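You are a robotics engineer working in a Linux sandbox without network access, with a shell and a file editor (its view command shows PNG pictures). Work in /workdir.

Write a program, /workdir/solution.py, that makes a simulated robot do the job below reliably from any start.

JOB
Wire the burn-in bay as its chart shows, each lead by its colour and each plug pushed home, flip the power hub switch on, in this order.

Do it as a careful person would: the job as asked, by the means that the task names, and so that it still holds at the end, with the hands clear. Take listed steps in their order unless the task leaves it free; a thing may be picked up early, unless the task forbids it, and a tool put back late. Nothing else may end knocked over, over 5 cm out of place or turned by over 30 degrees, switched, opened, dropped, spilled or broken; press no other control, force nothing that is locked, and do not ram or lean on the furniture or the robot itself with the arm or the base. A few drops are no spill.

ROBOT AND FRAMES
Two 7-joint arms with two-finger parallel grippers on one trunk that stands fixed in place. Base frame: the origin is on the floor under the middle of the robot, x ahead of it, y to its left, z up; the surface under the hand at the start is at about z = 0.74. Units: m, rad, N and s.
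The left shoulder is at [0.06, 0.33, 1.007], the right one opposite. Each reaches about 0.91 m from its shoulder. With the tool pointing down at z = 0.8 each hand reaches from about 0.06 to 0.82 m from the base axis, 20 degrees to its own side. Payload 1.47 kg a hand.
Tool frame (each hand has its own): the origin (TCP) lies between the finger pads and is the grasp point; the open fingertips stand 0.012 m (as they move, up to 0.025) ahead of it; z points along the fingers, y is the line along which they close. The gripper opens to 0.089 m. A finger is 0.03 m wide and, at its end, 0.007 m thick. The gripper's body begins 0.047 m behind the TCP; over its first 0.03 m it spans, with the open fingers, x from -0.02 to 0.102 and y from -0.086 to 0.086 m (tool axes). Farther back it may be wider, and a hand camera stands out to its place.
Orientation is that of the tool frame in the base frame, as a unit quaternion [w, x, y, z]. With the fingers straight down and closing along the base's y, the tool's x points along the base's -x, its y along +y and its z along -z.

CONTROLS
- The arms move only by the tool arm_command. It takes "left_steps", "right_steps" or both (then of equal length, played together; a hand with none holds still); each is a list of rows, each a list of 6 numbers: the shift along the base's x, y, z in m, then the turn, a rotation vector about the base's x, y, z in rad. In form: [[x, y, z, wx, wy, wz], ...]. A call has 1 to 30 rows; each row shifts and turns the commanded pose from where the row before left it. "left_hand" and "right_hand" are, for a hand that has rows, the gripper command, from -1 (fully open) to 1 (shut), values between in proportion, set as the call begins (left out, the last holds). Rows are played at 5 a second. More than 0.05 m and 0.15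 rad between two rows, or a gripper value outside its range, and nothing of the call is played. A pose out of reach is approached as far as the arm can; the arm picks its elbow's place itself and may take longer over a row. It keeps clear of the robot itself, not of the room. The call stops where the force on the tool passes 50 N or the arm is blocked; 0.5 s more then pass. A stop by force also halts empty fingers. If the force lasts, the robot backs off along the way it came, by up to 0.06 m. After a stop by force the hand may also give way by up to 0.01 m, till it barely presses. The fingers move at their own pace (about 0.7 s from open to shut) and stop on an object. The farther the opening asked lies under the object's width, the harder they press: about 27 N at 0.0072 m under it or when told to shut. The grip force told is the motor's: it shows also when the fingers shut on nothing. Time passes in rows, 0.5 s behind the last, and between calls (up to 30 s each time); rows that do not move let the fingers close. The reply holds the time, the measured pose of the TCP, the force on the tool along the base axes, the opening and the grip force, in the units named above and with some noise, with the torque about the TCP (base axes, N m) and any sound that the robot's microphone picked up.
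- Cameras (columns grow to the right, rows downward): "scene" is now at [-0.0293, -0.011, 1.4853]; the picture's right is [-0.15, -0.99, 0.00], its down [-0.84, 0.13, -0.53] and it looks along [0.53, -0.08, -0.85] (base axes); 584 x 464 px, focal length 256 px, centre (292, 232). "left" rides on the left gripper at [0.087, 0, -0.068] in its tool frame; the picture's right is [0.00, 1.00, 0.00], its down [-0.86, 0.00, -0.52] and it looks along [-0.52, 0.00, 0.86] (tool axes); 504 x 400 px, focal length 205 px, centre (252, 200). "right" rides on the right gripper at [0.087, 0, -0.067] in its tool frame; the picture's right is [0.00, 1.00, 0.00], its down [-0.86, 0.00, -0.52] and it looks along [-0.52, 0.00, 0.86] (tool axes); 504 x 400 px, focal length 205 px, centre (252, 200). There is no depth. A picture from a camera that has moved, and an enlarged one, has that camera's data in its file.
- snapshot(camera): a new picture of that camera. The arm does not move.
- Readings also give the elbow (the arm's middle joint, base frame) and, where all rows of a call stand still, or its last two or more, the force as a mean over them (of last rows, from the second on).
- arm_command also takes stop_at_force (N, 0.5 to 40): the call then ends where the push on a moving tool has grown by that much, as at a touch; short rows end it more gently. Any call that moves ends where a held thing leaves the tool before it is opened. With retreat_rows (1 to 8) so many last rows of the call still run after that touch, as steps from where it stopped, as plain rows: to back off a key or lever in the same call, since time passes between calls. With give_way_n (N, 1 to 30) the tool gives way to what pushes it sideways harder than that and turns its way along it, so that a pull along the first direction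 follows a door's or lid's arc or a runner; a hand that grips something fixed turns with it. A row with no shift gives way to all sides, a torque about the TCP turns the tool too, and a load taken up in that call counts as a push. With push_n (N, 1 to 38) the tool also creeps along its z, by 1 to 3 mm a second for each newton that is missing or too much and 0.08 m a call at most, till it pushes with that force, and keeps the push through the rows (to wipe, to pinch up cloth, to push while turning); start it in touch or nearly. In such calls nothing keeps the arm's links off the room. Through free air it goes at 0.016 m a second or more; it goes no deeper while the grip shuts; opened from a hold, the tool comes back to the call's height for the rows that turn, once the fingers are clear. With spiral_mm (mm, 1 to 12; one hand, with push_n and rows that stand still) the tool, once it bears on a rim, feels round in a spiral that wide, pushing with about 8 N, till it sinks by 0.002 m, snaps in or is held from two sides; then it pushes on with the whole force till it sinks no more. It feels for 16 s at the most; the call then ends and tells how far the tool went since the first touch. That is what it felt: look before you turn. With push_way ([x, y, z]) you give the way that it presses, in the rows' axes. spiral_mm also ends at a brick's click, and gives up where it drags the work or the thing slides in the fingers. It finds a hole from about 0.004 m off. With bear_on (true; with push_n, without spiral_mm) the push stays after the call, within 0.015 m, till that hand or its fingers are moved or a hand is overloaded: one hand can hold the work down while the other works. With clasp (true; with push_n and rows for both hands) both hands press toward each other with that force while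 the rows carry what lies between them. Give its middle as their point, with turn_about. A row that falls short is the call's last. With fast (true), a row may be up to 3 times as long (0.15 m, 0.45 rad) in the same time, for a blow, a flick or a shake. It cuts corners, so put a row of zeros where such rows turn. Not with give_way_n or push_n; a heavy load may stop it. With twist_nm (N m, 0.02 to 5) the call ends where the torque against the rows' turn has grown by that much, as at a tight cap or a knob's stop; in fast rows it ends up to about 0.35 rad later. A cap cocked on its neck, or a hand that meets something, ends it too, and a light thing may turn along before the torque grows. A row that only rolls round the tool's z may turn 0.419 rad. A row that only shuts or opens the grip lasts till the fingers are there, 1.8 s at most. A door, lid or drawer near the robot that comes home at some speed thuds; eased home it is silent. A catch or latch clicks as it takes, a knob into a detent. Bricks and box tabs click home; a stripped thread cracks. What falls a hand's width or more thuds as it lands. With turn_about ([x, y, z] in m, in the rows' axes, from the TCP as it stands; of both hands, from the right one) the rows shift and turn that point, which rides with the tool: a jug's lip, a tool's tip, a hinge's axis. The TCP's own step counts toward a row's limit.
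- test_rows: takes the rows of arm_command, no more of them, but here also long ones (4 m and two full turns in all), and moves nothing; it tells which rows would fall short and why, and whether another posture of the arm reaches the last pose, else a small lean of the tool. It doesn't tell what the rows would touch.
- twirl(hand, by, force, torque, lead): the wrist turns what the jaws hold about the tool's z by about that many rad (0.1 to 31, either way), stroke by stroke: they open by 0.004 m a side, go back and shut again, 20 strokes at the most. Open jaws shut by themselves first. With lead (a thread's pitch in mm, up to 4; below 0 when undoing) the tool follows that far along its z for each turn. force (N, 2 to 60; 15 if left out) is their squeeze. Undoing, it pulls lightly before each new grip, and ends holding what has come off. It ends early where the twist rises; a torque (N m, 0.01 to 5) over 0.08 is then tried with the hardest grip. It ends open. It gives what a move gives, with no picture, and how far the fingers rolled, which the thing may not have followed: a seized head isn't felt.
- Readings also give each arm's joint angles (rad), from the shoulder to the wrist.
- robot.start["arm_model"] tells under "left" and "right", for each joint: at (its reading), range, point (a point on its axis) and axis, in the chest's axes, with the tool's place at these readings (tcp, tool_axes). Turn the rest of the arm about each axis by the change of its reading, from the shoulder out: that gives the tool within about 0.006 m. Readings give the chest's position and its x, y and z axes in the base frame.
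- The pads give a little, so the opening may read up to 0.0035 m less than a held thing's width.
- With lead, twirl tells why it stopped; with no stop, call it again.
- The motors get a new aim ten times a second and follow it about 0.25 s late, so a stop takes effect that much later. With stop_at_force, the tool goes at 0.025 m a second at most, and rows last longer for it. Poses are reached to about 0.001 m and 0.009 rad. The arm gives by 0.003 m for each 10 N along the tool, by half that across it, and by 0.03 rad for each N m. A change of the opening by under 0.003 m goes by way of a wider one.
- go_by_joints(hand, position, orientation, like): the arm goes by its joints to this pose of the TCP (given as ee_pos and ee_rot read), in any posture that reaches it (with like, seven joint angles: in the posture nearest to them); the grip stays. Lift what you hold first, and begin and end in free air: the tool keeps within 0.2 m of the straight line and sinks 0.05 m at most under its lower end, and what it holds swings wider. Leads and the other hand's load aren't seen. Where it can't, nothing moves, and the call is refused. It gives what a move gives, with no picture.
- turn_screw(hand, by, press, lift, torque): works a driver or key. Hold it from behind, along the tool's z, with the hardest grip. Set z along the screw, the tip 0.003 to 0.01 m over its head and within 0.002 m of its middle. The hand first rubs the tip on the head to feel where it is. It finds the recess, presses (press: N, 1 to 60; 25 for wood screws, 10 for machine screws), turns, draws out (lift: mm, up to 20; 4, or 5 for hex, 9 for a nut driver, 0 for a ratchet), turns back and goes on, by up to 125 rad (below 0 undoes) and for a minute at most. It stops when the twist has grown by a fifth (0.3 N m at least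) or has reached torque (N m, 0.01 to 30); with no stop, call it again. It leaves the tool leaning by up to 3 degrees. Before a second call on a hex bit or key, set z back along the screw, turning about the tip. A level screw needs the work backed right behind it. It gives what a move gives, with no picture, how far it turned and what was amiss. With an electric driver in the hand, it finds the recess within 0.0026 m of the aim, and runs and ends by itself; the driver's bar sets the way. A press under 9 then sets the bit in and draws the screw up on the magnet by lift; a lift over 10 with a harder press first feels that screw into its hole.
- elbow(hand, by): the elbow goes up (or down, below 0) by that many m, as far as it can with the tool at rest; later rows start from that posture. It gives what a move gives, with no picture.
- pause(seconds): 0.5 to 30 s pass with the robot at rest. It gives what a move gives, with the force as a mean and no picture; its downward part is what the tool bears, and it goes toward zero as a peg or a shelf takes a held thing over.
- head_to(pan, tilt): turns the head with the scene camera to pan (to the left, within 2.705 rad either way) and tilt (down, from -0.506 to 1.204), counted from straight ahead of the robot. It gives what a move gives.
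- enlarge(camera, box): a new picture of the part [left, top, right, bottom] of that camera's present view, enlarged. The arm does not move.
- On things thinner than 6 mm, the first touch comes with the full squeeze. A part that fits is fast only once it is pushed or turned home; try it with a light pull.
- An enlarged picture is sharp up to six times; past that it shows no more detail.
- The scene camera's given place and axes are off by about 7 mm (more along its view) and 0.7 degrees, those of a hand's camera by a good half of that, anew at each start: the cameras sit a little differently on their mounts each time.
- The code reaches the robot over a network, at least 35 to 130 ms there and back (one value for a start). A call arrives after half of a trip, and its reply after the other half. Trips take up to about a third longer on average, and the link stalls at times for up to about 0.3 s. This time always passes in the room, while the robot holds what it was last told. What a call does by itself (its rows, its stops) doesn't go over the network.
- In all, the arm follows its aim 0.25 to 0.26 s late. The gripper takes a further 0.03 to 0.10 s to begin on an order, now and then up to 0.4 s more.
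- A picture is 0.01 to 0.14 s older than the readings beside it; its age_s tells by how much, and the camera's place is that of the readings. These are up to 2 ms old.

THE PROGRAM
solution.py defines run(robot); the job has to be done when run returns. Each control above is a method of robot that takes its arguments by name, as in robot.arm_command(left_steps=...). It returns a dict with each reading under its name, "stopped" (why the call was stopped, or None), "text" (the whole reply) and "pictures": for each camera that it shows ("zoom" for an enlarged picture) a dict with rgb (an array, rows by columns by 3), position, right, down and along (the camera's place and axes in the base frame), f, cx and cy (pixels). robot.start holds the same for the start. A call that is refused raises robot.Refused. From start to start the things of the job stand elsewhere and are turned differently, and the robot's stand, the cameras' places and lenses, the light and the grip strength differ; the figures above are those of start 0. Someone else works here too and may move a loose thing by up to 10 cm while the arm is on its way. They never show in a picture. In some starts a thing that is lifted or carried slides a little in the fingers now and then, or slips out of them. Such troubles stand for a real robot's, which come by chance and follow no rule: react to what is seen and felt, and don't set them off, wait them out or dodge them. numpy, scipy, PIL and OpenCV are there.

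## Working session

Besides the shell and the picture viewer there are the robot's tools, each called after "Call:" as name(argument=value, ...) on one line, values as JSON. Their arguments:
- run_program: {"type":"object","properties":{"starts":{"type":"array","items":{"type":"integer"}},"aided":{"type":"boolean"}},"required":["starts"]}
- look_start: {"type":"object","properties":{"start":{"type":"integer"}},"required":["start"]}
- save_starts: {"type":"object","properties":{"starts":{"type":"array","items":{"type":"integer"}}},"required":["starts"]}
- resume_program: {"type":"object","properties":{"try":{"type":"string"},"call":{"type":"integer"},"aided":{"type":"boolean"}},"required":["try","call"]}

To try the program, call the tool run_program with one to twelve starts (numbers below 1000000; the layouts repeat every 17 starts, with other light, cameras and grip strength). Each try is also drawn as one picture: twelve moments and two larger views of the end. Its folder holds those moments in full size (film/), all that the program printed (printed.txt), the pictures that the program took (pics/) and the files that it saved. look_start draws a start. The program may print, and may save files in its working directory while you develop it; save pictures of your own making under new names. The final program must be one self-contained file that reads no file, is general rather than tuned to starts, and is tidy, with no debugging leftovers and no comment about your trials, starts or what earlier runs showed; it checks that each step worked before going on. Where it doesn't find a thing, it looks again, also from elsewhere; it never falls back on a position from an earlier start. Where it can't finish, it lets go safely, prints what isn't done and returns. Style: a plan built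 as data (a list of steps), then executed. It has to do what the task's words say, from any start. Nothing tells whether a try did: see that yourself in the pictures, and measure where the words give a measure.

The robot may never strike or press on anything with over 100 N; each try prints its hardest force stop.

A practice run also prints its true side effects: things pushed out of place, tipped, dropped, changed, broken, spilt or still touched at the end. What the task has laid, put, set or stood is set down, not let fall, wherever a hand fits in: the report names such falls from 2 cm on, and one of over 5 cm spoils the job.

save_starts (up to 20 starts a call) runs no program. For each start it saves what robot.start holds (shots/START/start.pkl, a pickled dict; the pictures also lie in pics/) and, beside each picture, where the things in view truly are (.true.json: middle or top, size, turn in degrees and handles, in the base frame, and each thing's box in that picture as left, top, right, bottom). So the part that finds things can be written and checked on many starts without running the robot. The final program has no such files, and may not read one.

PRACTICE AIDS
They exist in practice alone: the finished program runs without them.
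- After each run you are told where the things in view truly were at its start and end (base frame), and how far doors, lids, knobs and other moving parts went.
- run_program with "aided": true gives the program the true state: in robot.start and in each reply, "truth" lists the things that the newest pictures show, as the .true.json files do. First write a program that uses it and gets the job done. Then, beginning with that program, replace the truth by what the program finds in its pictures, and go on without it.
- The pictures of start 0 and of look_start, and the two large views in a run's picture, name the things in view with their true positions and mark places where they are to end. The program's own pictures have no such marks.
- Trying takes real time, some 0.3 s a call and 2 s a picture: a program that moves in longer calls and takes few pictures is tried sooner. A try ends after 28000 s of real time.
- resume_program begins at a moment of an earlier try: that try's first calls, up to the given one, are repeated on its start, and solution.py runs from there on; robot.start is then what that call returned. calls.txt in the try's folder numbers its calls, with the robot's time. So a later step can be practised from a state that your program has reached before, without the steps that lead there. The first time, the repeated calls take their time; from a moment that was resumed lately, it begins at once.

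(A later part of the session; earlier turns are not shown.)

```bash
cd /workdir && ls && wc -l dev/src/*.py dev/debug.py solution.py && cat dev/src/a_base.py
```

```text
__pycache__
dev
pics
runs
shots
solution.py
start0
   335 dev/src/a_base.py
   182 dev/src/b_bay.py
   257 dev/src/c_see.py
   537 dev/src/d_job.py
    28 dev/debug.py
  1339 solution.py
  2678 total
"""Wires the burn-in bay as its chart shows and then switches the power hub on.

The head camera finds the bay, reads the chart and surveys the leads. The hand cameras are
calibrated on the bay's own row of sockets; they measure each plug on the bench, in the
fingers and in its socket. A plug is held from above, with the hand camera over its tip.
"""
from collections import Counter, namedtuple
from functools import lru_cache
from itertools import combinations, product

import cv2
import numpy as np
from scipy import ndimage
from scipy.optimize import least_squares
from scipy.spatial.transform import Rotation

# --------------------------------------------------------------------------- the equipment

# The bay's frame starts at the hub's middle socket: x into the devices, y to the left, z up.
Socket = namedtuple("Socket", "name kind along")
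SOCKETS = [
    Socket("drive dock USB", "usb", 0.392),
    Socket("black computer USB", "usb", 0.331),
    Socket("black computer NET", "net", 0.294),
    Socket("black computer 12 V", "power", 0.257),
    Socket("network switch 1", "net", 0.202),
    Socket("network switch 2", "net", 0.166),
    Socket("network switch 3", "net", 0.130),
    Socket("network switch 4", "net", 0.094),
    Socket("power hub A", "power", 0.038),
    Socket("power hub B", "power", 0.0),
    Socket("power hub C", "power", -0.038),
    Socket("white computer USB", "usb", -0.097),
    Socket("white computer NET", "net", -0.134),
    Socket("white computer 12 V", "power", -0.171),
]
SOCKET_HALF_SIZE = {"usb": (0.0072, 0.0035), "net": (0.0072, 0.0053), "power": (0.0038, 0.0038)}
SOCKET_HEIGHT = 0.038
BENCH_GUESS = 0.74
BLUE_BOX = {"along": 0.148, "width": 0.146}
CHART_PANEL_WIDTH = 0.152
DEVICES = ((0.0, 0.105), (-0.194, 0.42), (-0.026, 0.030))
BOARD = ((-0.010, 0.125), (-0.205, 0.432), (-0.038, -0.025))
KNOB = ((0.042, 0.062), (-0.016, 0.016), (0.030, 0.046))
SIDE_WALL = ((-1.0, 1.0), (-1.0, -0.315), (-1.0, 1.0))
KNOB_OFF, KNOB_TRAVEL, KNOB_THICKNESS = np.array([0.052, 0.008, 0.039]), 0.016, 0.007
BENCH_X, BENCH_Y = (-0.45, 0.04), (-0.33, 0.53)  # where leads are looked for

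# A plug's frame starts at its shoulder, where the tip leaves the body: x along the tip, z up.
Shape = namedtuple("Shape", "width height tip tip_width tip_height round")
SHAPES = {
    "usb": Shape(0.016, 0.009, 0.009, 0.012, 0.0045, False),
    "net": Shape(0.015, 0.012, 0.013, 0.0117, 0.008, False),
    "power": Shape(0.012, 0.012, 0.010, 0.0055, 0.0055, True),
}
BODY, BOOT, CABLE = 0.028, 0.010, 0.004
GRIP_BACK = 0.0185  # from a plug's shoulder to the middle of the fingers

# Hues of the leads in degrees, in the order of the chart's list.
HUES = {"purple": 272, "yellow": 47, "green": 132, "red": 2, "orange": 25}
BLUE_HUE = 216
PLUG_SCORE = 0.8

MAX_GAP = 0.089
FINGER_WIDTH, FINGER_THICKNESS, FINGER_REACH = 0.030, 0.007, 0.025
PARK = {"left": (0.40, 0.36, 1.05), "right": (0.45, -0.33, 1.10)}
ELBOW_LIMIT = -0.31  # the right elbow stays inboard of its shoulder, clear of the side wall
FLIP = np.diag([1.0, -1.0, -1.0])


class Trouble(Exception):
    """A step could not be done."""


# -------------------------------------------------------------------------------- geometry

def turn(yaw=0.0, pitch=0.0, roll=0.0):
    return Rotation.from_euler("ZYX", [yaw, pitch, roll]).as_matrix()


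def angles_of(matrix):
    return Rotation.from_matrix(matrix).as_euler("ZYX")


def spin(vector):
    return cv2.Rodrigues(np.asarray(vector, float))[0]


def wrap(angle):
    return (angle + np.pi) % (2 * np.pi) - np.pi


def heading(yaw):
    return np.array([np.cos(yaw), np.sin(yaw), 0.0])


def ramp(values, low, high):
    return np.clip((values - low) / (high - low), 0.0, 1.0)


def floats(values):
    return [float(v) for v in values]


class Frame:
    """A place and a set of axes."""

    def __init__(self, origin, axes):
        self.origin, self.axes = np.array(origin, float), np.array(axes, float)

    def out(self, points):
        return np.asarray(points, float) @ self.axes.T + self.origin

    def into(self, points):
        return (np.asarray(points, float) - self.origin) @ self.axes

    def __matmul__(self, other):
        return Frame(self.out(other.origin), self.axes @ other.axes)

    def inverse(self):
        return Frame(-self.origin @ self.axes, self.axes.T)

    @property
    def yaw(self):
        return np.arctan2(self.axes[1, 0], self.axes[0, 0])


class Picture:
    """A picture with its camera's pose; the mount error (shift, turn) corrects that pose."""

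    def __init__(self, data, camera, error=np.zeros(6)):
        self.data, self.camera, self.rgb = data, camera, np.asarray(data["rgb"])
        self.f, self.centre = data["f"], np.array([data["cx"], data["cy"]]) - 0.5
        given = Frame(data["position"], np.array([data["right"], data["down"], data["along"]]).T)
        self.frame = given @ Frame(error[:3], spin(error[3:]))
        self.size = np.array(self.rgb.shape[1::-1])

    def corrected(self, error):
        return Picture(self.data, self.camera, error)

    def project(self, points):
        local = self.frame.into(points)
        return local[..., :2] / np.maximum(local[..., 2:], 1e-3) * self.f + self.centre

    def on_level(self, pixels, height):
        """Where the rays through these pixels meet a level plane."""
        flat = (np.asarray(pixels, float) - self.centre) / self.f
        rays = np.concatenate([flat, np.ones_like(flat[..., :1])], -1) @ self.frame.axes.T
        return self.frame.origin + rays * (height - self.frame.origin[2]) / rays[..., 2:]

    def shows(self, points, margin=2):
        pixels = self.project(points)
        return np.all((pixels > margin) & (pixels < self.size - margin), -1)

    def sample(self, points, image=None):
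        """The image's values at a grid of points in space."""
        pixels = np.clip(self.project(points), -1e4, 1e4).astype(np.float32)
        image = self.rgb if image is None else image
        return cv2.remap(image, pixels[..., 0], pixels[..., 1], cv2.INTER_LINEAR)

    def blank(self, image, corners):
        """Clears the part of an image that shows a box."""
        ends = np.array(list(combinations(corners, 2)))
        points = np.linspace(ends[:, 0], ends[:, 1], 30).reshape(-1, 3)
        points = points[self.frame.into(points)[:, 2] > 0.01]
        if len(points) > 2:
            cv2.fillConvexPoly(image, cv2.convexHull(np.round(self.project(points)).astype(np.int32)), 0.0)


# ---------------------------------------------------------------------------------- motion

class Arm:
    """One arm. Its aim is a place and (yaw, pitch, roll); all zero is down, camera ahead."""

    def __init__(self, rig, side):
        self.rig, self.side = rig, side
        self.sign = 1 if side == "right" else -1
        self.model = rig.robot.start["arm_model"][side]
        self.chest = np.array(rig.reply["chest position"])
        self.shoulder = self.chest + self.model["point"][0]
        self.limits = np.array(self.model["range"]).T
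        self.parked = False
        self.angles = np.zeros(3)
        self.take_measured_aim()

    def read(self, name):
        return self.rig.reply[f"{self.side}_{name}"]

    @property
    def gap(self):
        return self.read("finger_gap")

    @property
    def hand(self):
        """The measured TCP, with axes turned so that z points up the fingers."""
        axes = Rotation.from_quat(np.roll(self.read("ee_rot"), -1)).as_matrix() @ FLIP
        return Frame(self.read("ee_pos"), axes)

    def take_measured_aim(self):
        angles = angles_of(self.hand.axes)
        angles[0] = self.angles[0] + wrap(angles[0] - self.angles[0])
        self.place, self.angles = self.hand.origin, angles

    def bearing(self, place):
        return np.arctan2(place[1] - self.shoulder[1], place[0] - self.shoulder[0])

    def forward(self, joints):
        """The TCP's frame and the elbow's place at these joint angles."""
        link, points = Frame(self.chest, np.eye(3)), []
        for point, axis, rest, joint in zip(self.model["point"], self.model["axis"],
                                            self.model["at"], joints):
            points.append(link.out(point))
            axes = spin(np.array(axis) * (joint - rest))
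            link = link @ Frame(point - axes @ point, axes)
        return link @ Frame(self.model["tcp"], np.array(self.model["tool_axes"]).T), points[3]

    def posture(self, place, angles):
        """Joint angles for a pose, with the elbow up and inboard; None if out of reach."""
        axes, bearing = turn(*angles) @ FLIP, self.bearing(place)

        def misfit(joints):
            tool, elbow = self.forward(joints)
            return np.r_[tool.origin - place, 0.3 * cv2.Rodrigues(tool.axes @ axes.T)[0].ravel(),
                         0.002 * joints[2], 0.1 * max(0.0, ELBOW_LIMIT - elbow[1])]

        low, high = self.limits[0] + 0.04, self.limits[1] - 0.04
        seed = [self.sign * bearing, 0.2, 0, 2.0, 0, 0.8, self.sign * wrap(bearing - angles[0])]
        fit = least_squares(misfit, np.clip(seed, low + 0.01, high - 0.01), bounds=(low, high),
                            max_nfev=40)
        return fit.x if np.linalg.norm(fit.fun[:6]) < 0.001 else None

    def reaches(self, place, yaw):
        """Whether the upright hand can work at this place, with room to spare in the wrist."""
        distance = np.linalg.norm((place - self.shoulder)[:2])
        return 0.2 < distance < 0.705 and abs(wrap(yaw - self.bearing(place))) < 2.85

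    def travel(self, place, angles):
        """Goes through free air, by the joints, into a known posture. False if it cannot."""
        place = np.array(place, float)
        joints = self.posture(place, angles)
        if joints is None:
            return False
        quaternion = np.roll(Rotation.from_matrix(turn(*angles) @ FLIP).as_quat(), 1)
        try:
            reply = self.rig.call("go_by_joints", hand=self.side, position=floats(place),
                                  orientation=floats(quaternion), like=floats(joints))
        except self.rig.robot.Refused:
            return False
        bearing = self.bearing(place)
        self.place, self.parked = place, False
        self.angles = np.array([bearing + wrap(angles[0] - bearing), angles[1], angles[2]])
        if reply["stopped"]:
            self.take_measured_aim()
        return not reply["stopped"]

    def move(self, place=None, angles=None, gap=None, step=0.03, rest=0, **options):
        """Moves in a straight line, then rests for some rows. False if the move was stopped."""
        place = self.place if place is None else np.array(place, float)
        angles = self.angles if angles is None else np.array(angles, float)
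        count = 1 + int(max(np.linalg.norm(place - self.place) / step,
                            np.linalg.norm(angles - self.angles) / 0.12))
        axes = [turn(*a) for a in np.linspace(self.angles, angles, count + 1)]
        rows = [floats(np.r_[(place - self.place) / count, cv2.Rodrigues(b @ a.T)[0].ravel()])
                for a, b in zip(axes, axes[1:])] + [[0.0] * 6] * rest
        if gap is not None:
            options[f"{self.side}_hand"] = float(1 - 2 * gap / MAX_GAP)
        start, self.parked = self.angles, False
        for first in range(0, len(rows), 30):
            options[f"{self.side}_steps"] = rows[first:first + 30]
            reply = self.rig.call("arm_command", **options)
            if reply["stopped"] or "push_n" in options:
                self.angles = (start + angles) / 2
                self.take_measured_aim()
                return not reply["stopped"]
        self.place, self.angles = place, angles
        return True

    def shift(self, by, **options):
        return self.move(self.place + by, **options)

    def rise(self, height, **options):
        return self.place[2] >= height or self.move([self.place[0], self.place[1], height], **options)

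    def tuck_elbow(self):
        if self.read("elbow")[1] < ELBOW_LIMIT - 0.005:
            self.travel(self.place, self.angles)

    def park(self):
        if not self.parked:
            self.parked = self.travel(PARK[self.side], np.zeros(3))


class Rig:
    """The robot's arms and cameras, with its latest reply."""

    def __init__(self, robot):
        self.robot, self.reply, self.sounds = robot, robot.start, []
        self.arms = {side: Arm(self, side) for side in ("left", "right")}
        self.views = {name: Picture(data, name) for name, data in robot.start["pictures"].items()}
        self.errors = {name: np.zeros(6) for name in self.views}
        self.mounts = {side: arm.hand.inverse() @ self.views[side].frame
                       for side, arm in self.arms.items()}

    def call(self, control, **arguments):
        reply = getattr(self.robot, control)(**arguments)
        if "left_ee_pos" in reply:
            self.reply = reply
            self.sounds += [line for line in reply["text"].splitlines() if line.startswith("heard")]
        return reply

    def snapshot(self, camera):
        self.views[camera] = Picture(self.call("snapshot", camera=camera)["pictures"][camera], camera)
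        return self.views[camera].corrected(self.errors[camera])

    def close_up(self, camera, points):
        """An enlarged picture of the part of the view that holds these points."""
        view = self.views[camera].corrected(self.errors[camera])
        if camera in self.arms:
            view.frame = self.lens(camera, self.arms[camera].hand)
        pixels = view.project(points).reshape(-1, 2)
        low, high = np.clip([pixels.min(0), pixels.max(0)], 0, view.size)
        half = view.size / 2 * np.clip(max((high - low) / view.size), 1 / 6, 1)
        if half[0] > 0.45 * view.size[0]:
            return self.snapshot(camera)
        middle = np.clip((low + high) / 2, half, view.size - half)
        box = [int(round(v)) for v in np.r_[middle - half, middle + half]]
        data = self.call("enlarge", camera=camera, box=box)["pictures"]["zoom"]
        return Picture(data, camera, self.errors[camera])

    def lens(self, side, hand):
        """The frame of a hand's camera when the hand is at this frame."""
        error = self.errors[side]
        return hand @ self.mounts[side] @ Frame(error[:3], spin(error[3:]))
```

```bash
cd /workdir && cat dev/src/b_bay.py dev/src/c_see.py
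```

```text
# ---------------------------------------------------------------------------------- colour

class Colours:
    """Hue, chroma and saturation of a picture, balanced on its greys."""

    def __init__(self, rgb):
        image = cv2.GaussianBlur(rgb.astype(np.float32), (0, 0), 0.7)
        pixels = image[::4, ::4].reshape(-1, 3)
        top = pixels.max(1)
        greys = pixels[(top - pixels.min(1) < 0.3 * top) & (top > 50) & (top < 250)]
        if len(greys) > 200:
            image = image / np.median(greys / greys.mean(1, keepdims=True), 0)
        self.hue, self.saturation, self.value = cv2.split(cv2.cvtColor(image, cv2.COLOR_RGB2HSV))
        self.chroma = self.saturation * self.value

    def hue_distance(self, hue):
        return np.abs((self.hue - hue + 180) % 360 - 180)

    def vivid(self):
        return ramp(self.saturation, 0.2, 0.36) * ramp(self.chroma, 10, 24)

    def blue(self):
        return (self.hue_distance(BLUE_HUE) < 18) & (self.saturation > 0.5) & (self.chroma > 25)

    def belongs(self, colour):
        """How surely each pixel's hue is that of this lead rather than of anything else."""
        others = [hue for name, hue in HUES.items() if name != colour] + [BLUE_HUE]
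        own = self.hue_distance(HUES[colour])
        rival = np.min([self.hue_distance(hue) for hue in others], 0)
        return ramp(rival - own, -3, 3) * ramp(own, 32, 22)

    def lead(self, colour):
        """How surely each pixel shows a lead, and not just its glow on the bench."""
        share = self.vivid() * self.belongs(colour)
        brightest = cv2.dilate(self.chroma * share, np.ones((101, 101)))
        return share * ramp(self.chroma / (brightest + 1), 0.24, 0.4)


def blobs(mask, least):
    """The pixel coordinates of each connected part of a mask, the largest first."""
    count, labels, stats, _ = cv2.connectedComponentsWithStats(mask.astype(np.uint8))
    order = sorted(range(1, count), key=lambda i: -stats[i, cv2.CC_STAT_AREA])
    return [np.argwhere(labels == i)[:, ::-1] for i in order if stats[i, cv2.CC_STAT_AREA] >= least]


# --------------------------------------------------------------------------------- the bay

def plane_grid(frame, along_u, along_v, columns, rows):
    """A grid of points around a frame's origin, for looking at a plane square on."""
    u, v = np.meshgrid(columns, rows)
    return frame.out(u[..., None] * np.array(along_u) + v[..., None] * np.array(along_v))


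def socket_place(socket):
    return np.array([0.0, socket.along, 0.0])


def socket_outline(kind, scale):
    """Each pixel's distance from a socket's outline, and its offsets from the middle."""
    u, v = np.meshgrid(*[np.arange(-int(r / scale), int(r / scale) + 1) for r in (0.0105, 0.008)])
    a, b = SOCKET_HALF_SIZE[kind]
    if kind == "power":
        return np.hypot(u, v) * scale - a, u, v
    return np.maximum(np.abs(u) * scale - a, np.abs(v) * scale - b), u, v


def socket_scores(face, kind, scale):
    """The share of each patch's contrast that a socket's mouth and rim explain."""
    distance = socket_outline(kind, scale)[0]
    basis = np.stack([np.ones(distance.size), np.tanh(distance / 0.0007).ravel(),
                      np.exp(-(distance / 0.0008) ** 2).ravel()], 1)
    patterns = np.linalg.qr(basis)[0].T.reshape(3, *distance.shape).astype(np.float32)
    mean = cv2.blur(face, distance.shape[::-1])
    variance = np.maximum(cv2.blur(face * face, distance.shape[::-1]) - mean * mean, 0)
    explained = sum(cv2.filter2D(face, -1, pattern) ** 2 for pattern in patterns[1:])
    return explained / distance.size / (variance + 4.0)


def front_view(picture, bay, middle, half_width, half_height, scale):
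    """A grey picture of the devices' front plane and the points in space that it shows."""
    steps = [np.arange(-int(h / scale), int(h / scale) + 1) * scale for h in (half_width, half_height)]
    points = plane_grid(Frame(bay.out(middle), bay.axes), [0, -1, 0], [0, 0, -1], *steps)
    return picture.sample(points).astype(np.float32).mean(2), points


def match_socket_row(picture, bay, depths, sideways, upward):
    """Searches for the whole row of sockets; returns the bay as this picture shows it."""
    scale, middle, best = 0.0006, 0.11, (0.0, bay)
    reach = int(sideways / scale)
    for depth in depths:
        face, points = front_view(picture, bay, [depth, middle, 0], 0.3 + sideways, upward, scale)
        scores = {kind: ndimage.maximum_filter(socket_scores(face, kind, scale), 3) ** 2
                  for kind in SOCKET_HALF_SIZE}
        for slope in (-0.024, -0.012, 0.0, 0.012, 0.024):
            total = 0.0
            for socket in SOCKETS:
                column = face.shape[1] // 2 + int(round((middle - socket.along) / scale))
                window = scores[socket.kind][:, column - reach:column + reach + 1]
                total = total + np.roll(window, int(round(slope * (socket.along - middle) / scale)), 0)
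            row, column = np.unravel_index(np.argmax(total), total.shape)
            if total[row, column] > best[0]:
                origin = points[row, face.shape[1] // 2 - reach + column] - middle * bay.axes[:, 1]
                axes = bay.axes @ turn(roll=slope)
                origin = origin + middle * (bay.axes[:, 1] - axes[:, 1])
                best = (total[row, column], Frame(origin, axes))
    return best


def find_sockets(picture, bay, slack):
    """The pixel of each socket that is plainly seen near its expected place."""
    scale, found = 0.00025, []
    for socket in SOCKETS:
        face, points = front_view(picture, bay, socket_place(socket), 0.012 + slack, 0.01 + slack, scale)
        if not picture.shows(points[::len(points) - 1, ::points.shape[1] - 1], -6).all():
            continue
        scores = socket_scores(face, socket.kind, scale)[40:-40, 48:-48]
        row, column = np.unravel_index(np.argmax(scores), scores.shape)
        if scores[row, column] < 0.6:
            continue
        distance, u, v = socket_outline(socket.kind, scale)
        u, v, face = u[distance < 0.0018], v[distance < 0.0018], cv2.GaussianBlur(face, (0, 0), 1.0)

        def lopsidedness(x):
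            return (ndimage.map_coordinates(face, [x[1] + v, x[0] + u], order=1)
                    - ndimage.map_coordinates(face, [x[1] - v, x[0] - u], order=1) - x[2] * u - x[3] * v)

        x = least_squares(lopsidedness, [column + 48.0, row + 40.0, 0, 0], diff_step=1e-3).x
        place = points[0, 0] + x[0] * (points[0, 1] - points[0, 0]) + x[1] * (points[1, 0] - points[0, 0])
        found.append((socket_place(socket), picture.project(place)))
    return found


def bay_guesses(picture):
    """Rough frames of the bay, from every blue thing of the network switch's size."""
    level = BENCH_GUESS + SOCKET_HEIGHT
    for pixels in blobs(cv2.morphologyEx(picture_blue(picture), cv2.MORPH_CLOSE, np.ones((3, 3))), 150):
        points = picture.on_level(pixels, level)[:, :2]
        corners = cv2.boxPoints(cv2.minAreaRect(points.astype(np.float32)))
        sides = [corners[1] - corners[0], corners[2] - corners[1]]
        side = max(sides, key=lambda s: abs(s[1]))
        if 0.8 < np.linalg.norm(side) / BLUE_BOX["width"] < 1.3:
            axes = turn(np.arctan(-side[0] / side[1]))
            local = points @ axes[:2, :2]
            front = np.percentile(local[:, 0], 1) + 0.016
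            yield Frame(axes @ [front, np.median(local[:, 1]) - BLUE_BOX["along"], level], axes)


def picture_blue(picture):
    return Colours(picture.rgb).blue().astype(np.uint8)


def adjust(sightings, bay, errors, bench):
    """Fits the bay's place and the cameras' mount errors to the sighted sockets.

    The bench is given as its height and that height's spread.
    """
    cameras = sorted(errors)
    spread = np.array([0.006] * 3 + [0.012] * 3)

    def unpack(x):
        return Frame(x[:3], turn(x[3])), dict(zip(cameras, x[4:].reshape(-1, 6)))

    def misses(x):
        frame, fitted = unpack(x)
        for picture, found in sightings:
            places, pixels = map(np.array, zip(*found))
            view = picture.corrected(fitted[picture.camera])
            distance = np.linalg.norm(frame.out(places) - view.frame.origin, axis=1, keepdims=True)
            yield (view.project(frame.out(places)) - pixels) * distance / view.f

    def misfit(x):
        weights = [1e3 if picture.camera == "scene" else 5e3 for picture, _ in sightings]
        return np.concatenate([m.ravel() * w for m, w in zip(misses(x), weights)]
                              + [(x[4:].reshape(-1, 6) / spread).ravel() * 0.5,
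                                 [(x[2] - SOCKET_HEIGHT - bench[0]) / bench[1]]])

    start = np.r_[bay.origin, bay.yaw, np.concatenate([errors[name] for name in cameras])]
    rough = least_squares(misfit, start, x_scale=0.01).x
    x = least_squares(misfit, rough, x_scale=0.01, loss="soft_l1").x
    return (*unpack(x), [np.median(np.linalg.norm(m, axis=1)) for m in misses(x)])


# ------------------------------------------------------------------------------- the chart

def panel_corners(pixels):
    """The lower left and lower right corner of a filled quadrilateral, and its height."""
    hull = cv2.convexHull(pixels.astype(np.float32))
    corners = cv2.approxPolyDP(hull, 0.04 * cv2.arcLength(hull, True), True)[:, 0]
    if len(corners) != 4:
        return None
    corners = corners[np.argsort(corners[:, 1])]
    left, right = sorted(corners[2:], key=lambda corner: corner[0])
    return left, right, corners[2:].mean(0) - corners[:2].mean(0)


def assign_crossings(crossings):
    """Matches the places where lines leave the drawn devices to the sockets above them.

    Places are in widths of the blue panel from its middle; the drawing is to scale.
    """
    places = np.array([place for place, _ in crossings])
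    drawn = np.array([BLUE_BOX["along"] - socket.along for socket in SOCKETS]) / CHART_PANEL_WIDTH
    fits = []
    for choice in combinations(range(len(SOCKETS)), len(crossings)):
        x, t = np.r_[drawn[list(choice)], -0.5, 0.5], np.r_[places, -0.5, 0.5]
        terms = np.stack([x, np.ones_like(x), x * t], 1)
        fits.append((np.abs(terms @ np.linalg.lstsq(terms, t, rcond=None)[0] - t).max(), choice))
    miss, choice = min(fits)
    wiring = {}
    for index, (_, colour) in zip(choice, crossings):
        wiring.setdefault(colour, []).append(SOCKETS[index])
    if miss < 0.06 and all(a.kind == b.kind for a, b in wiring.values()):
        return tuple((colour, tuple(wiring[colour])) for colour in HUES if colour in wiring)
    return None


def read_chart(picture):
    """Reads (colour, its two sockets) for each lead from the chart's drawing, or None."""
    colours = Colours(picture.rgb)
    lines = {colour: colours.lead(colour) for colour in HUES}
    for pixels in blobs(colours.blue(), 600)[:4]:
        panel = panel_corners(pixels)
        if panel is None:
            continue
        left, right, down = panel
        places, votes = np.arange(-2.4, 3.0, 0.004), []
        for below, slope in product((0.08, 0.12, 0.16), (-0.02, 0.0, 0.02)):
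            scan = ((left + right) / 2 + np.outer(places, right - left)
                    + np.outer(below + slope * places, down))
            crossings = []
            for colour, line in lines.items():
                labels, count = ndimage.label(ndimage.map_coordinates(line, scan.T[::-1], order=1) > 0.5)
                runs = [places[labels == i + 1] for i in range(count)]
                crossings += [(run.mean(), colour) for run in runs if 0.02 < np.ptp(run) < 0.15]
            if sorted(colour for _, colour in crossings) == sorted(2 * list(HUES)):
                votes.append(assign_crossings(sorted(crossings)))
        votes = Counter(vote for vote in votes if vote).most_common(1)
        if votes and votes[0][1] >= 3:
            return votes[0][0]
    return None


# ----------------------------------------------------------------------- a plug's outline

def ring(x, half_width, half_height, rounding):
    """Points around a cross-section with rounded corners."""
    angles = np.arange(16) * np.pi / 8 + np.pi / 16
    y = np.sign(np.cos(angles)) * (half_width - rounding) + 1.015 * rounding * np.cos(angles)
    z = np.sign(np.sin(angles)) * (half_height - rounding) + 1.015 * rounding * np.sin(angles)
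    return np.stack([np.full(16, x), y, z], 1)


def plug_parts(shape):
    """The corner points of a plug's body, boot and metal tip, each a convex solid."""
    a, b, c, d = shape.width / 2, shape.height / 2, shape.tip_width / 2, shape.tip_height / 2
    if shape.round:
        body = [ring(x, r, r, r) for x, r in ((0, a - 0.0005), (-0.0005, a), (0.002 - BODY, a),
                                              (-BODY, a - 0.002))]
    else:
        body = [ring(x, a - e, b - e, 0.0012 - e)
                for x, e in ((0, 0.0008), (-0.0008, 0), (0.0008 - BODY, 0), (-BODY, 0.0008))]
    boot = [ring(x, r, r, r) for x, r in ((-BODY, 0.0035), (-BODY - BOOT, 0.0024))]
    tip = [ring(x, c, d, d if shape.round else 0.0002) for x in (0, shape.tip - 0.002)]
    return [np.concatenate(part) for part in (body, boot, tip)]


def outside_by(pixels, corners):
    """How far each pixel lies outside the convex hull of some corners (below 0: inside)."""
    hull = corners[cv2.convexHull(corners.astype(np.float32), returnPoints=False)[:, 0]]
    edges = np.roll(hull, -1, 0) - hull
    normals = edges[:, ::-1] * [1, -1] / (np.linalg.norm(edges, axis=1, keepdims=True) + 1e-9)
    return (pixels @ normals.T - np.sum(hull * normals, 1)).max(1)


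def coverage(colours, colour):
    """How much of each pixel shows a lead's colour, whatever the shading."""
    chroma = colours.chroma * colours.belongs(colour)
    nearby = cv2.dilate(cv2.blur(chroma, (3, 3)), np.ones((5, 5)))
    vivid = cv2.dilate(colours.lead(colour), np.ones((3, 3)))
    pure = ramp(cv2.dilate(colours.saturation, np.ones((3, 3))), 0.42, 0.58)
    return ramp(chroma / (nearby + 1), 0.2, 0.8) * vivid * pure


def fit_plug(picture, colour, shape, guess, spreads, hidden=()):
    """Fits the outline of a plug's body to its colour in a picture, from coarse to fine.

    The spreads (x, y, z, yaw, pitch) tell how far it may be from the guessed frame. Returns
    the frame and the share of the outline that the colour fills. Left out are the hidden
    boxes, other leads, the boot, and the metal tip, which mirrors the colour.
    """
    parts, colours = plug_parts(shape), Colours(picture.rgb)
    cover = coverage(colours, colour)
    spreads, pivot = np.r_[spreads, 0.15], np.array([-GRIP_BACK, 0, 0])
    per_metre = picture.f / picture.frame.into(guess.origin)[2]
    foreign = np.max([colours.lead(other) for other in HUES if other != colour], 0) * (colours.chroma > 50)
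    usable = 1 - cv2.dilate(cv2.morphologyEx(foreign, cv2.MORPH_OPEN, np.ones((5, 5))), np.ones((3, 3)))
    for corners in hidden:
        picture.blank(usable, corners)
    tip_in_front = guess.into(picture.frame.origin)[0] > 0

    def frame_at(x):
        axes = turn(x[3], x[4])
        return guess @ Frame(x[:3] + pivot - axes @ pivot, axes)

    def outside(x, pixels, part):
        return outside_by(pixels, picture.project(frame_at(x).out(part * [1, 1 + x[5], 1]))) / per_metre

    x = np.zeros(6)
    for softness in (0.002, 0.001, 0.0005, 0.0003):
        blur = max(0.3, 0.4 * softness * per_metre)
        corners = picture.project(frame_at(x).out(parts[0]))
        margin, stride = 4 * softness * per_metre + 3, max(1, int(blur * 1.5))
        low = np.clip(corners.min(0) - margin, 0, picture.size).astype(int)
        high = np.clip(corners.max(0) + margin, 0, picture.size).astype(int)
        pixels = np.mgrid[low[0]:high[0]:stride, low[1]:high[1]:stride].reshape(2, -1).T
        body, boot, tip = [outside(x, pixels, part) for part in parts]
        pixels = pixels[(body < 3 * softness + 1 / per_metre) & (boot > 0.0003)
                        & ((tip > 0.0003) | ~tip_in_front) & (usable[pixels[:, 1], pixels[:, 0]] > 0.5)]
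        if len(pixels) < 30:
            return guess, 0.0
        values = cv2.GaussianBlur(cover, (0, 0), blur)[pixels[:, 1], pixels[:, 0]]

        def misfit(scaled):
            edge = outside(scaled * spreads, pixels, parts[0]) / np.hypot(0.5 * softness, 1 / per_metre)
            return np.r_[(0.5 - 0.5 * np.tanh(edge) - values) * 40 / np.sqrt(len(pixels)), scaled]

        x = least_squares(misfit, x / spreads + 1e-2, diff_step=1e-3, max_nfev=12, ftol=1e-4).x * spreads
    inside = outside(x, pixels, parts[0]) < -softness
    plain = inside.sum() * stride ** 2 > 0.15 * BODY * shape.width * per_metre ** 2 and x[5] > -0.2
    return frame_at(x), values[inside].mean() if plain else 0.0


# ------------------------------------------------------------------- the leads on the bench

def box_corners(x, y, z):
    return np.array(list(product(x, y, z)), float)


def seated_solid(socket):
    return (-BODY - BOOT, 0.0), (socket.along - 0.011, socket.along + 0.011), (-0.008, 0.008)


@lru_cache(maxsize=None)
def plug_pattern(yaw):
    """Weights, at 1 mm a cell, for a plug seen from above: body filled, tip bare, cable behind."""
    u, v = np.meshgrid(np.arange(-32, 33), np.arange(-32, 33))
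    x, y = u * np.cos(yaw) + v * np.sin(yaw), np.abs(v * np.cos(yaw) - u * np.sin(yaw))
    zones = [((np.abs(x) < 13) & (y < 5.5), 1.0), ((x > 17) & (x < 25) & (y < 5), -0.5),
             ((x < -16) & (x > -30) & (y < 1.6), 0.25), ((np.abs(x) < 13) & (y > 10) & (y < 13), -0.15),
             ((x < -18) & (x > -26) & (y > 5) & (y < 8), -0.2)]
    return sum(zone * weight / zone.sum() for zone, weight in zones).astype(np.float32)


class BenchMap:
    """What one picture shows of the leads, as seen from straight above at 1 mm a cell."""

    CELL = 0.001

    def __init__(self, picture, bay, seated):
        self.picture, self.bay = picture, bay
        self.level = bay.origin[2] - SOCKET_HEIGHT
        self.frame = Frame(bay.out([BENCH_X[0], BENCH_Y[0], 0.005 - SOCKET_HEIGHT]), bay.axes)
        points = plane_grid(self.frame, [1, 0, 0], [0, 1, 0],
                            *[np.arange(0, high - low, self.CELL) for low, high in (BENCH_X, BENCH_Y)])
        colours = Colours(picture.rgb)
        open_bench = np.ones(picture.rgb.shape[:2], np.float32)
        for solid in [DEVICES] + [seated_solid(socket) for socket in seated]:
            picture.blank(open_bench, bay.out(box_corners(*solid)))
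        bench_value = np.median(colours.value[(colours.saturation < 0.25) & (colours.value > 40)])
        not_wood = open_bench * ramp(cv2.dilate(colours.value, np.ones((3, 3))) / bench_value, 0.5, 0.62)
        picture.blank(not_wood, bay.out(box_corners(*BOARD)))
        self.masks = {colour: picture.sample(points, colours.lead(colour) * (not_wood if hue < 60 else open_bench))
                      for colour, hue in HUES.items()}
        self.any = np.max(list(self.masks.values()), 0)

    def values(self, layer, points):
        cells = self.frame.into(points)[..., :2] / self.CELL
        return ndimage.map_coordinates(layer, [cells[..., 1], cells[..., 0]], order=1)

    def area(self, layer, frame, xs, ys):
        """The area of a layer within a rectangle of some frame, in square mm."""
        points = plane_grid(frame, [1, 0, 0], [0, 1, 0], np.arange(*xs, self.CELL), np.arange(*ys, self.CELL))
        return float(self.values(layer, points).sum())

    def under_fingers(self, grip, width, opening):
        """The area of leads on which the fingers would land when taking a thing this wide."""
        inner, outer = max(opening / 2 - 0.001, width / 2 + 0.002), opening / 2 + FINGER_THICKNESS + 0.001
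        return sum(self.area(self.any, grip, (-FINGER_WIDTH / 2 - 0.002, FINGER_WIDTH / 2 + 0.002), ys)
                   for ys in ((inner, outer), (-outer, -inner)))

    def others(self, colour):
        return np.max([mask for name, mask in self.masks.items() if name != colour], 0)

    def plugs(self, colour, shape):
        """The score and the frame of what may be loose plugs of one colour, the plainest first."""
        mask = self.masks[colour]
        bridged = cv2.morphologyEx(mask, cv2.MORPH_CLOSE, np.ones((9, 9))) * cv2.dilate(self.others(colour), np.ones((3, 3)))
        mask = np.maximum(mask, bridged)
        candidates = []
        for cells in blobs(cv2.blur(mask, (11, 11)) > 0.62, 25):
            candidates += self.best_plugs(mask, cells)
        found = []
        for score, cell, yaw in sorted(candidates, key=lambda candidate: -candidate[0]):
            axes = self.frame.axes @ turn(yaw)
            middle = self.frame.out(np.r_[cell * self.CELL, shape.height / 2 - 0.005])
            offsets = [np.abs(other.into(middle)[:2] + [BODY / 2, 0]) for _, other in found]
            if score > PLUG_SCORE and all(dx > 0.03 or dy > 0.009 for dx, dy in offsets):
                found.append((score, Frame(middle + axes[:, 0] * BODY / 2, axes)))
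        return found

    @staticmethod
    def best_plugs(mask, cells):
        """The score, cell and yaw of the best matches of a plug around some cells."""
        low = cells.min(0) - 4
        high = cells.max(0) + 5
        patch = np.pad(mask, 40)[low[1] + 8:high[1] + 72, low[0] + 8:high[0] + 72]
        yaws = np.arange(72) * np.pi / 36
        scores = [cv2.matchTemplate(patch, plug_pattern(yaw), cv2.TM_CCORR) for yaw in yaws]
        best, which = np.max(scores, 0), np.argmax(scores, 0)
        peaks = np.argwhere(best == ndimage.maximum_filter(best, 7))
        return [(best[row, column], low + [column, row], yaws[which[row, column]]) for row, column in peaks]

    def trace(self, colour, plug):
        """Follows a cable from its plug's boot; returns points on it, 4 mm apart."""
        point, yaw = plug.out([-BODY - BOOT, 0, 0]), plug.yaw + np.pi
        point[2] = self.level + CABLE / 2
        layer = cv2.GaussianBlur(np.maximum(self.masks[colour], 0.4 * self.any), (0, 0), 1.2)
        bends, reach = np.linspace(-0.7, 0.7, 29), np.arange(0.003, 0.0131, 0.002)
        points, lost = [], 0
        while len(points) < 200 and lost < 5:
            ways = np.array([heading(yaw + bend) for bend in bends])
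            support = self.values(layer, point + ways[:, None] * reach[:, None]).mean(1)
            best = np.argmax(support - 0.25 * bends ** 2)
            yaw, point = yaw + bends[best], point + 0.004 * ways[best]
            lost = 0 if self.values(self.any, point[None])[0] > 0.3 else lost + 1
            points.append(point)
        return np.array(points[:len(points) - lost]).reshape(-1, 3)
```

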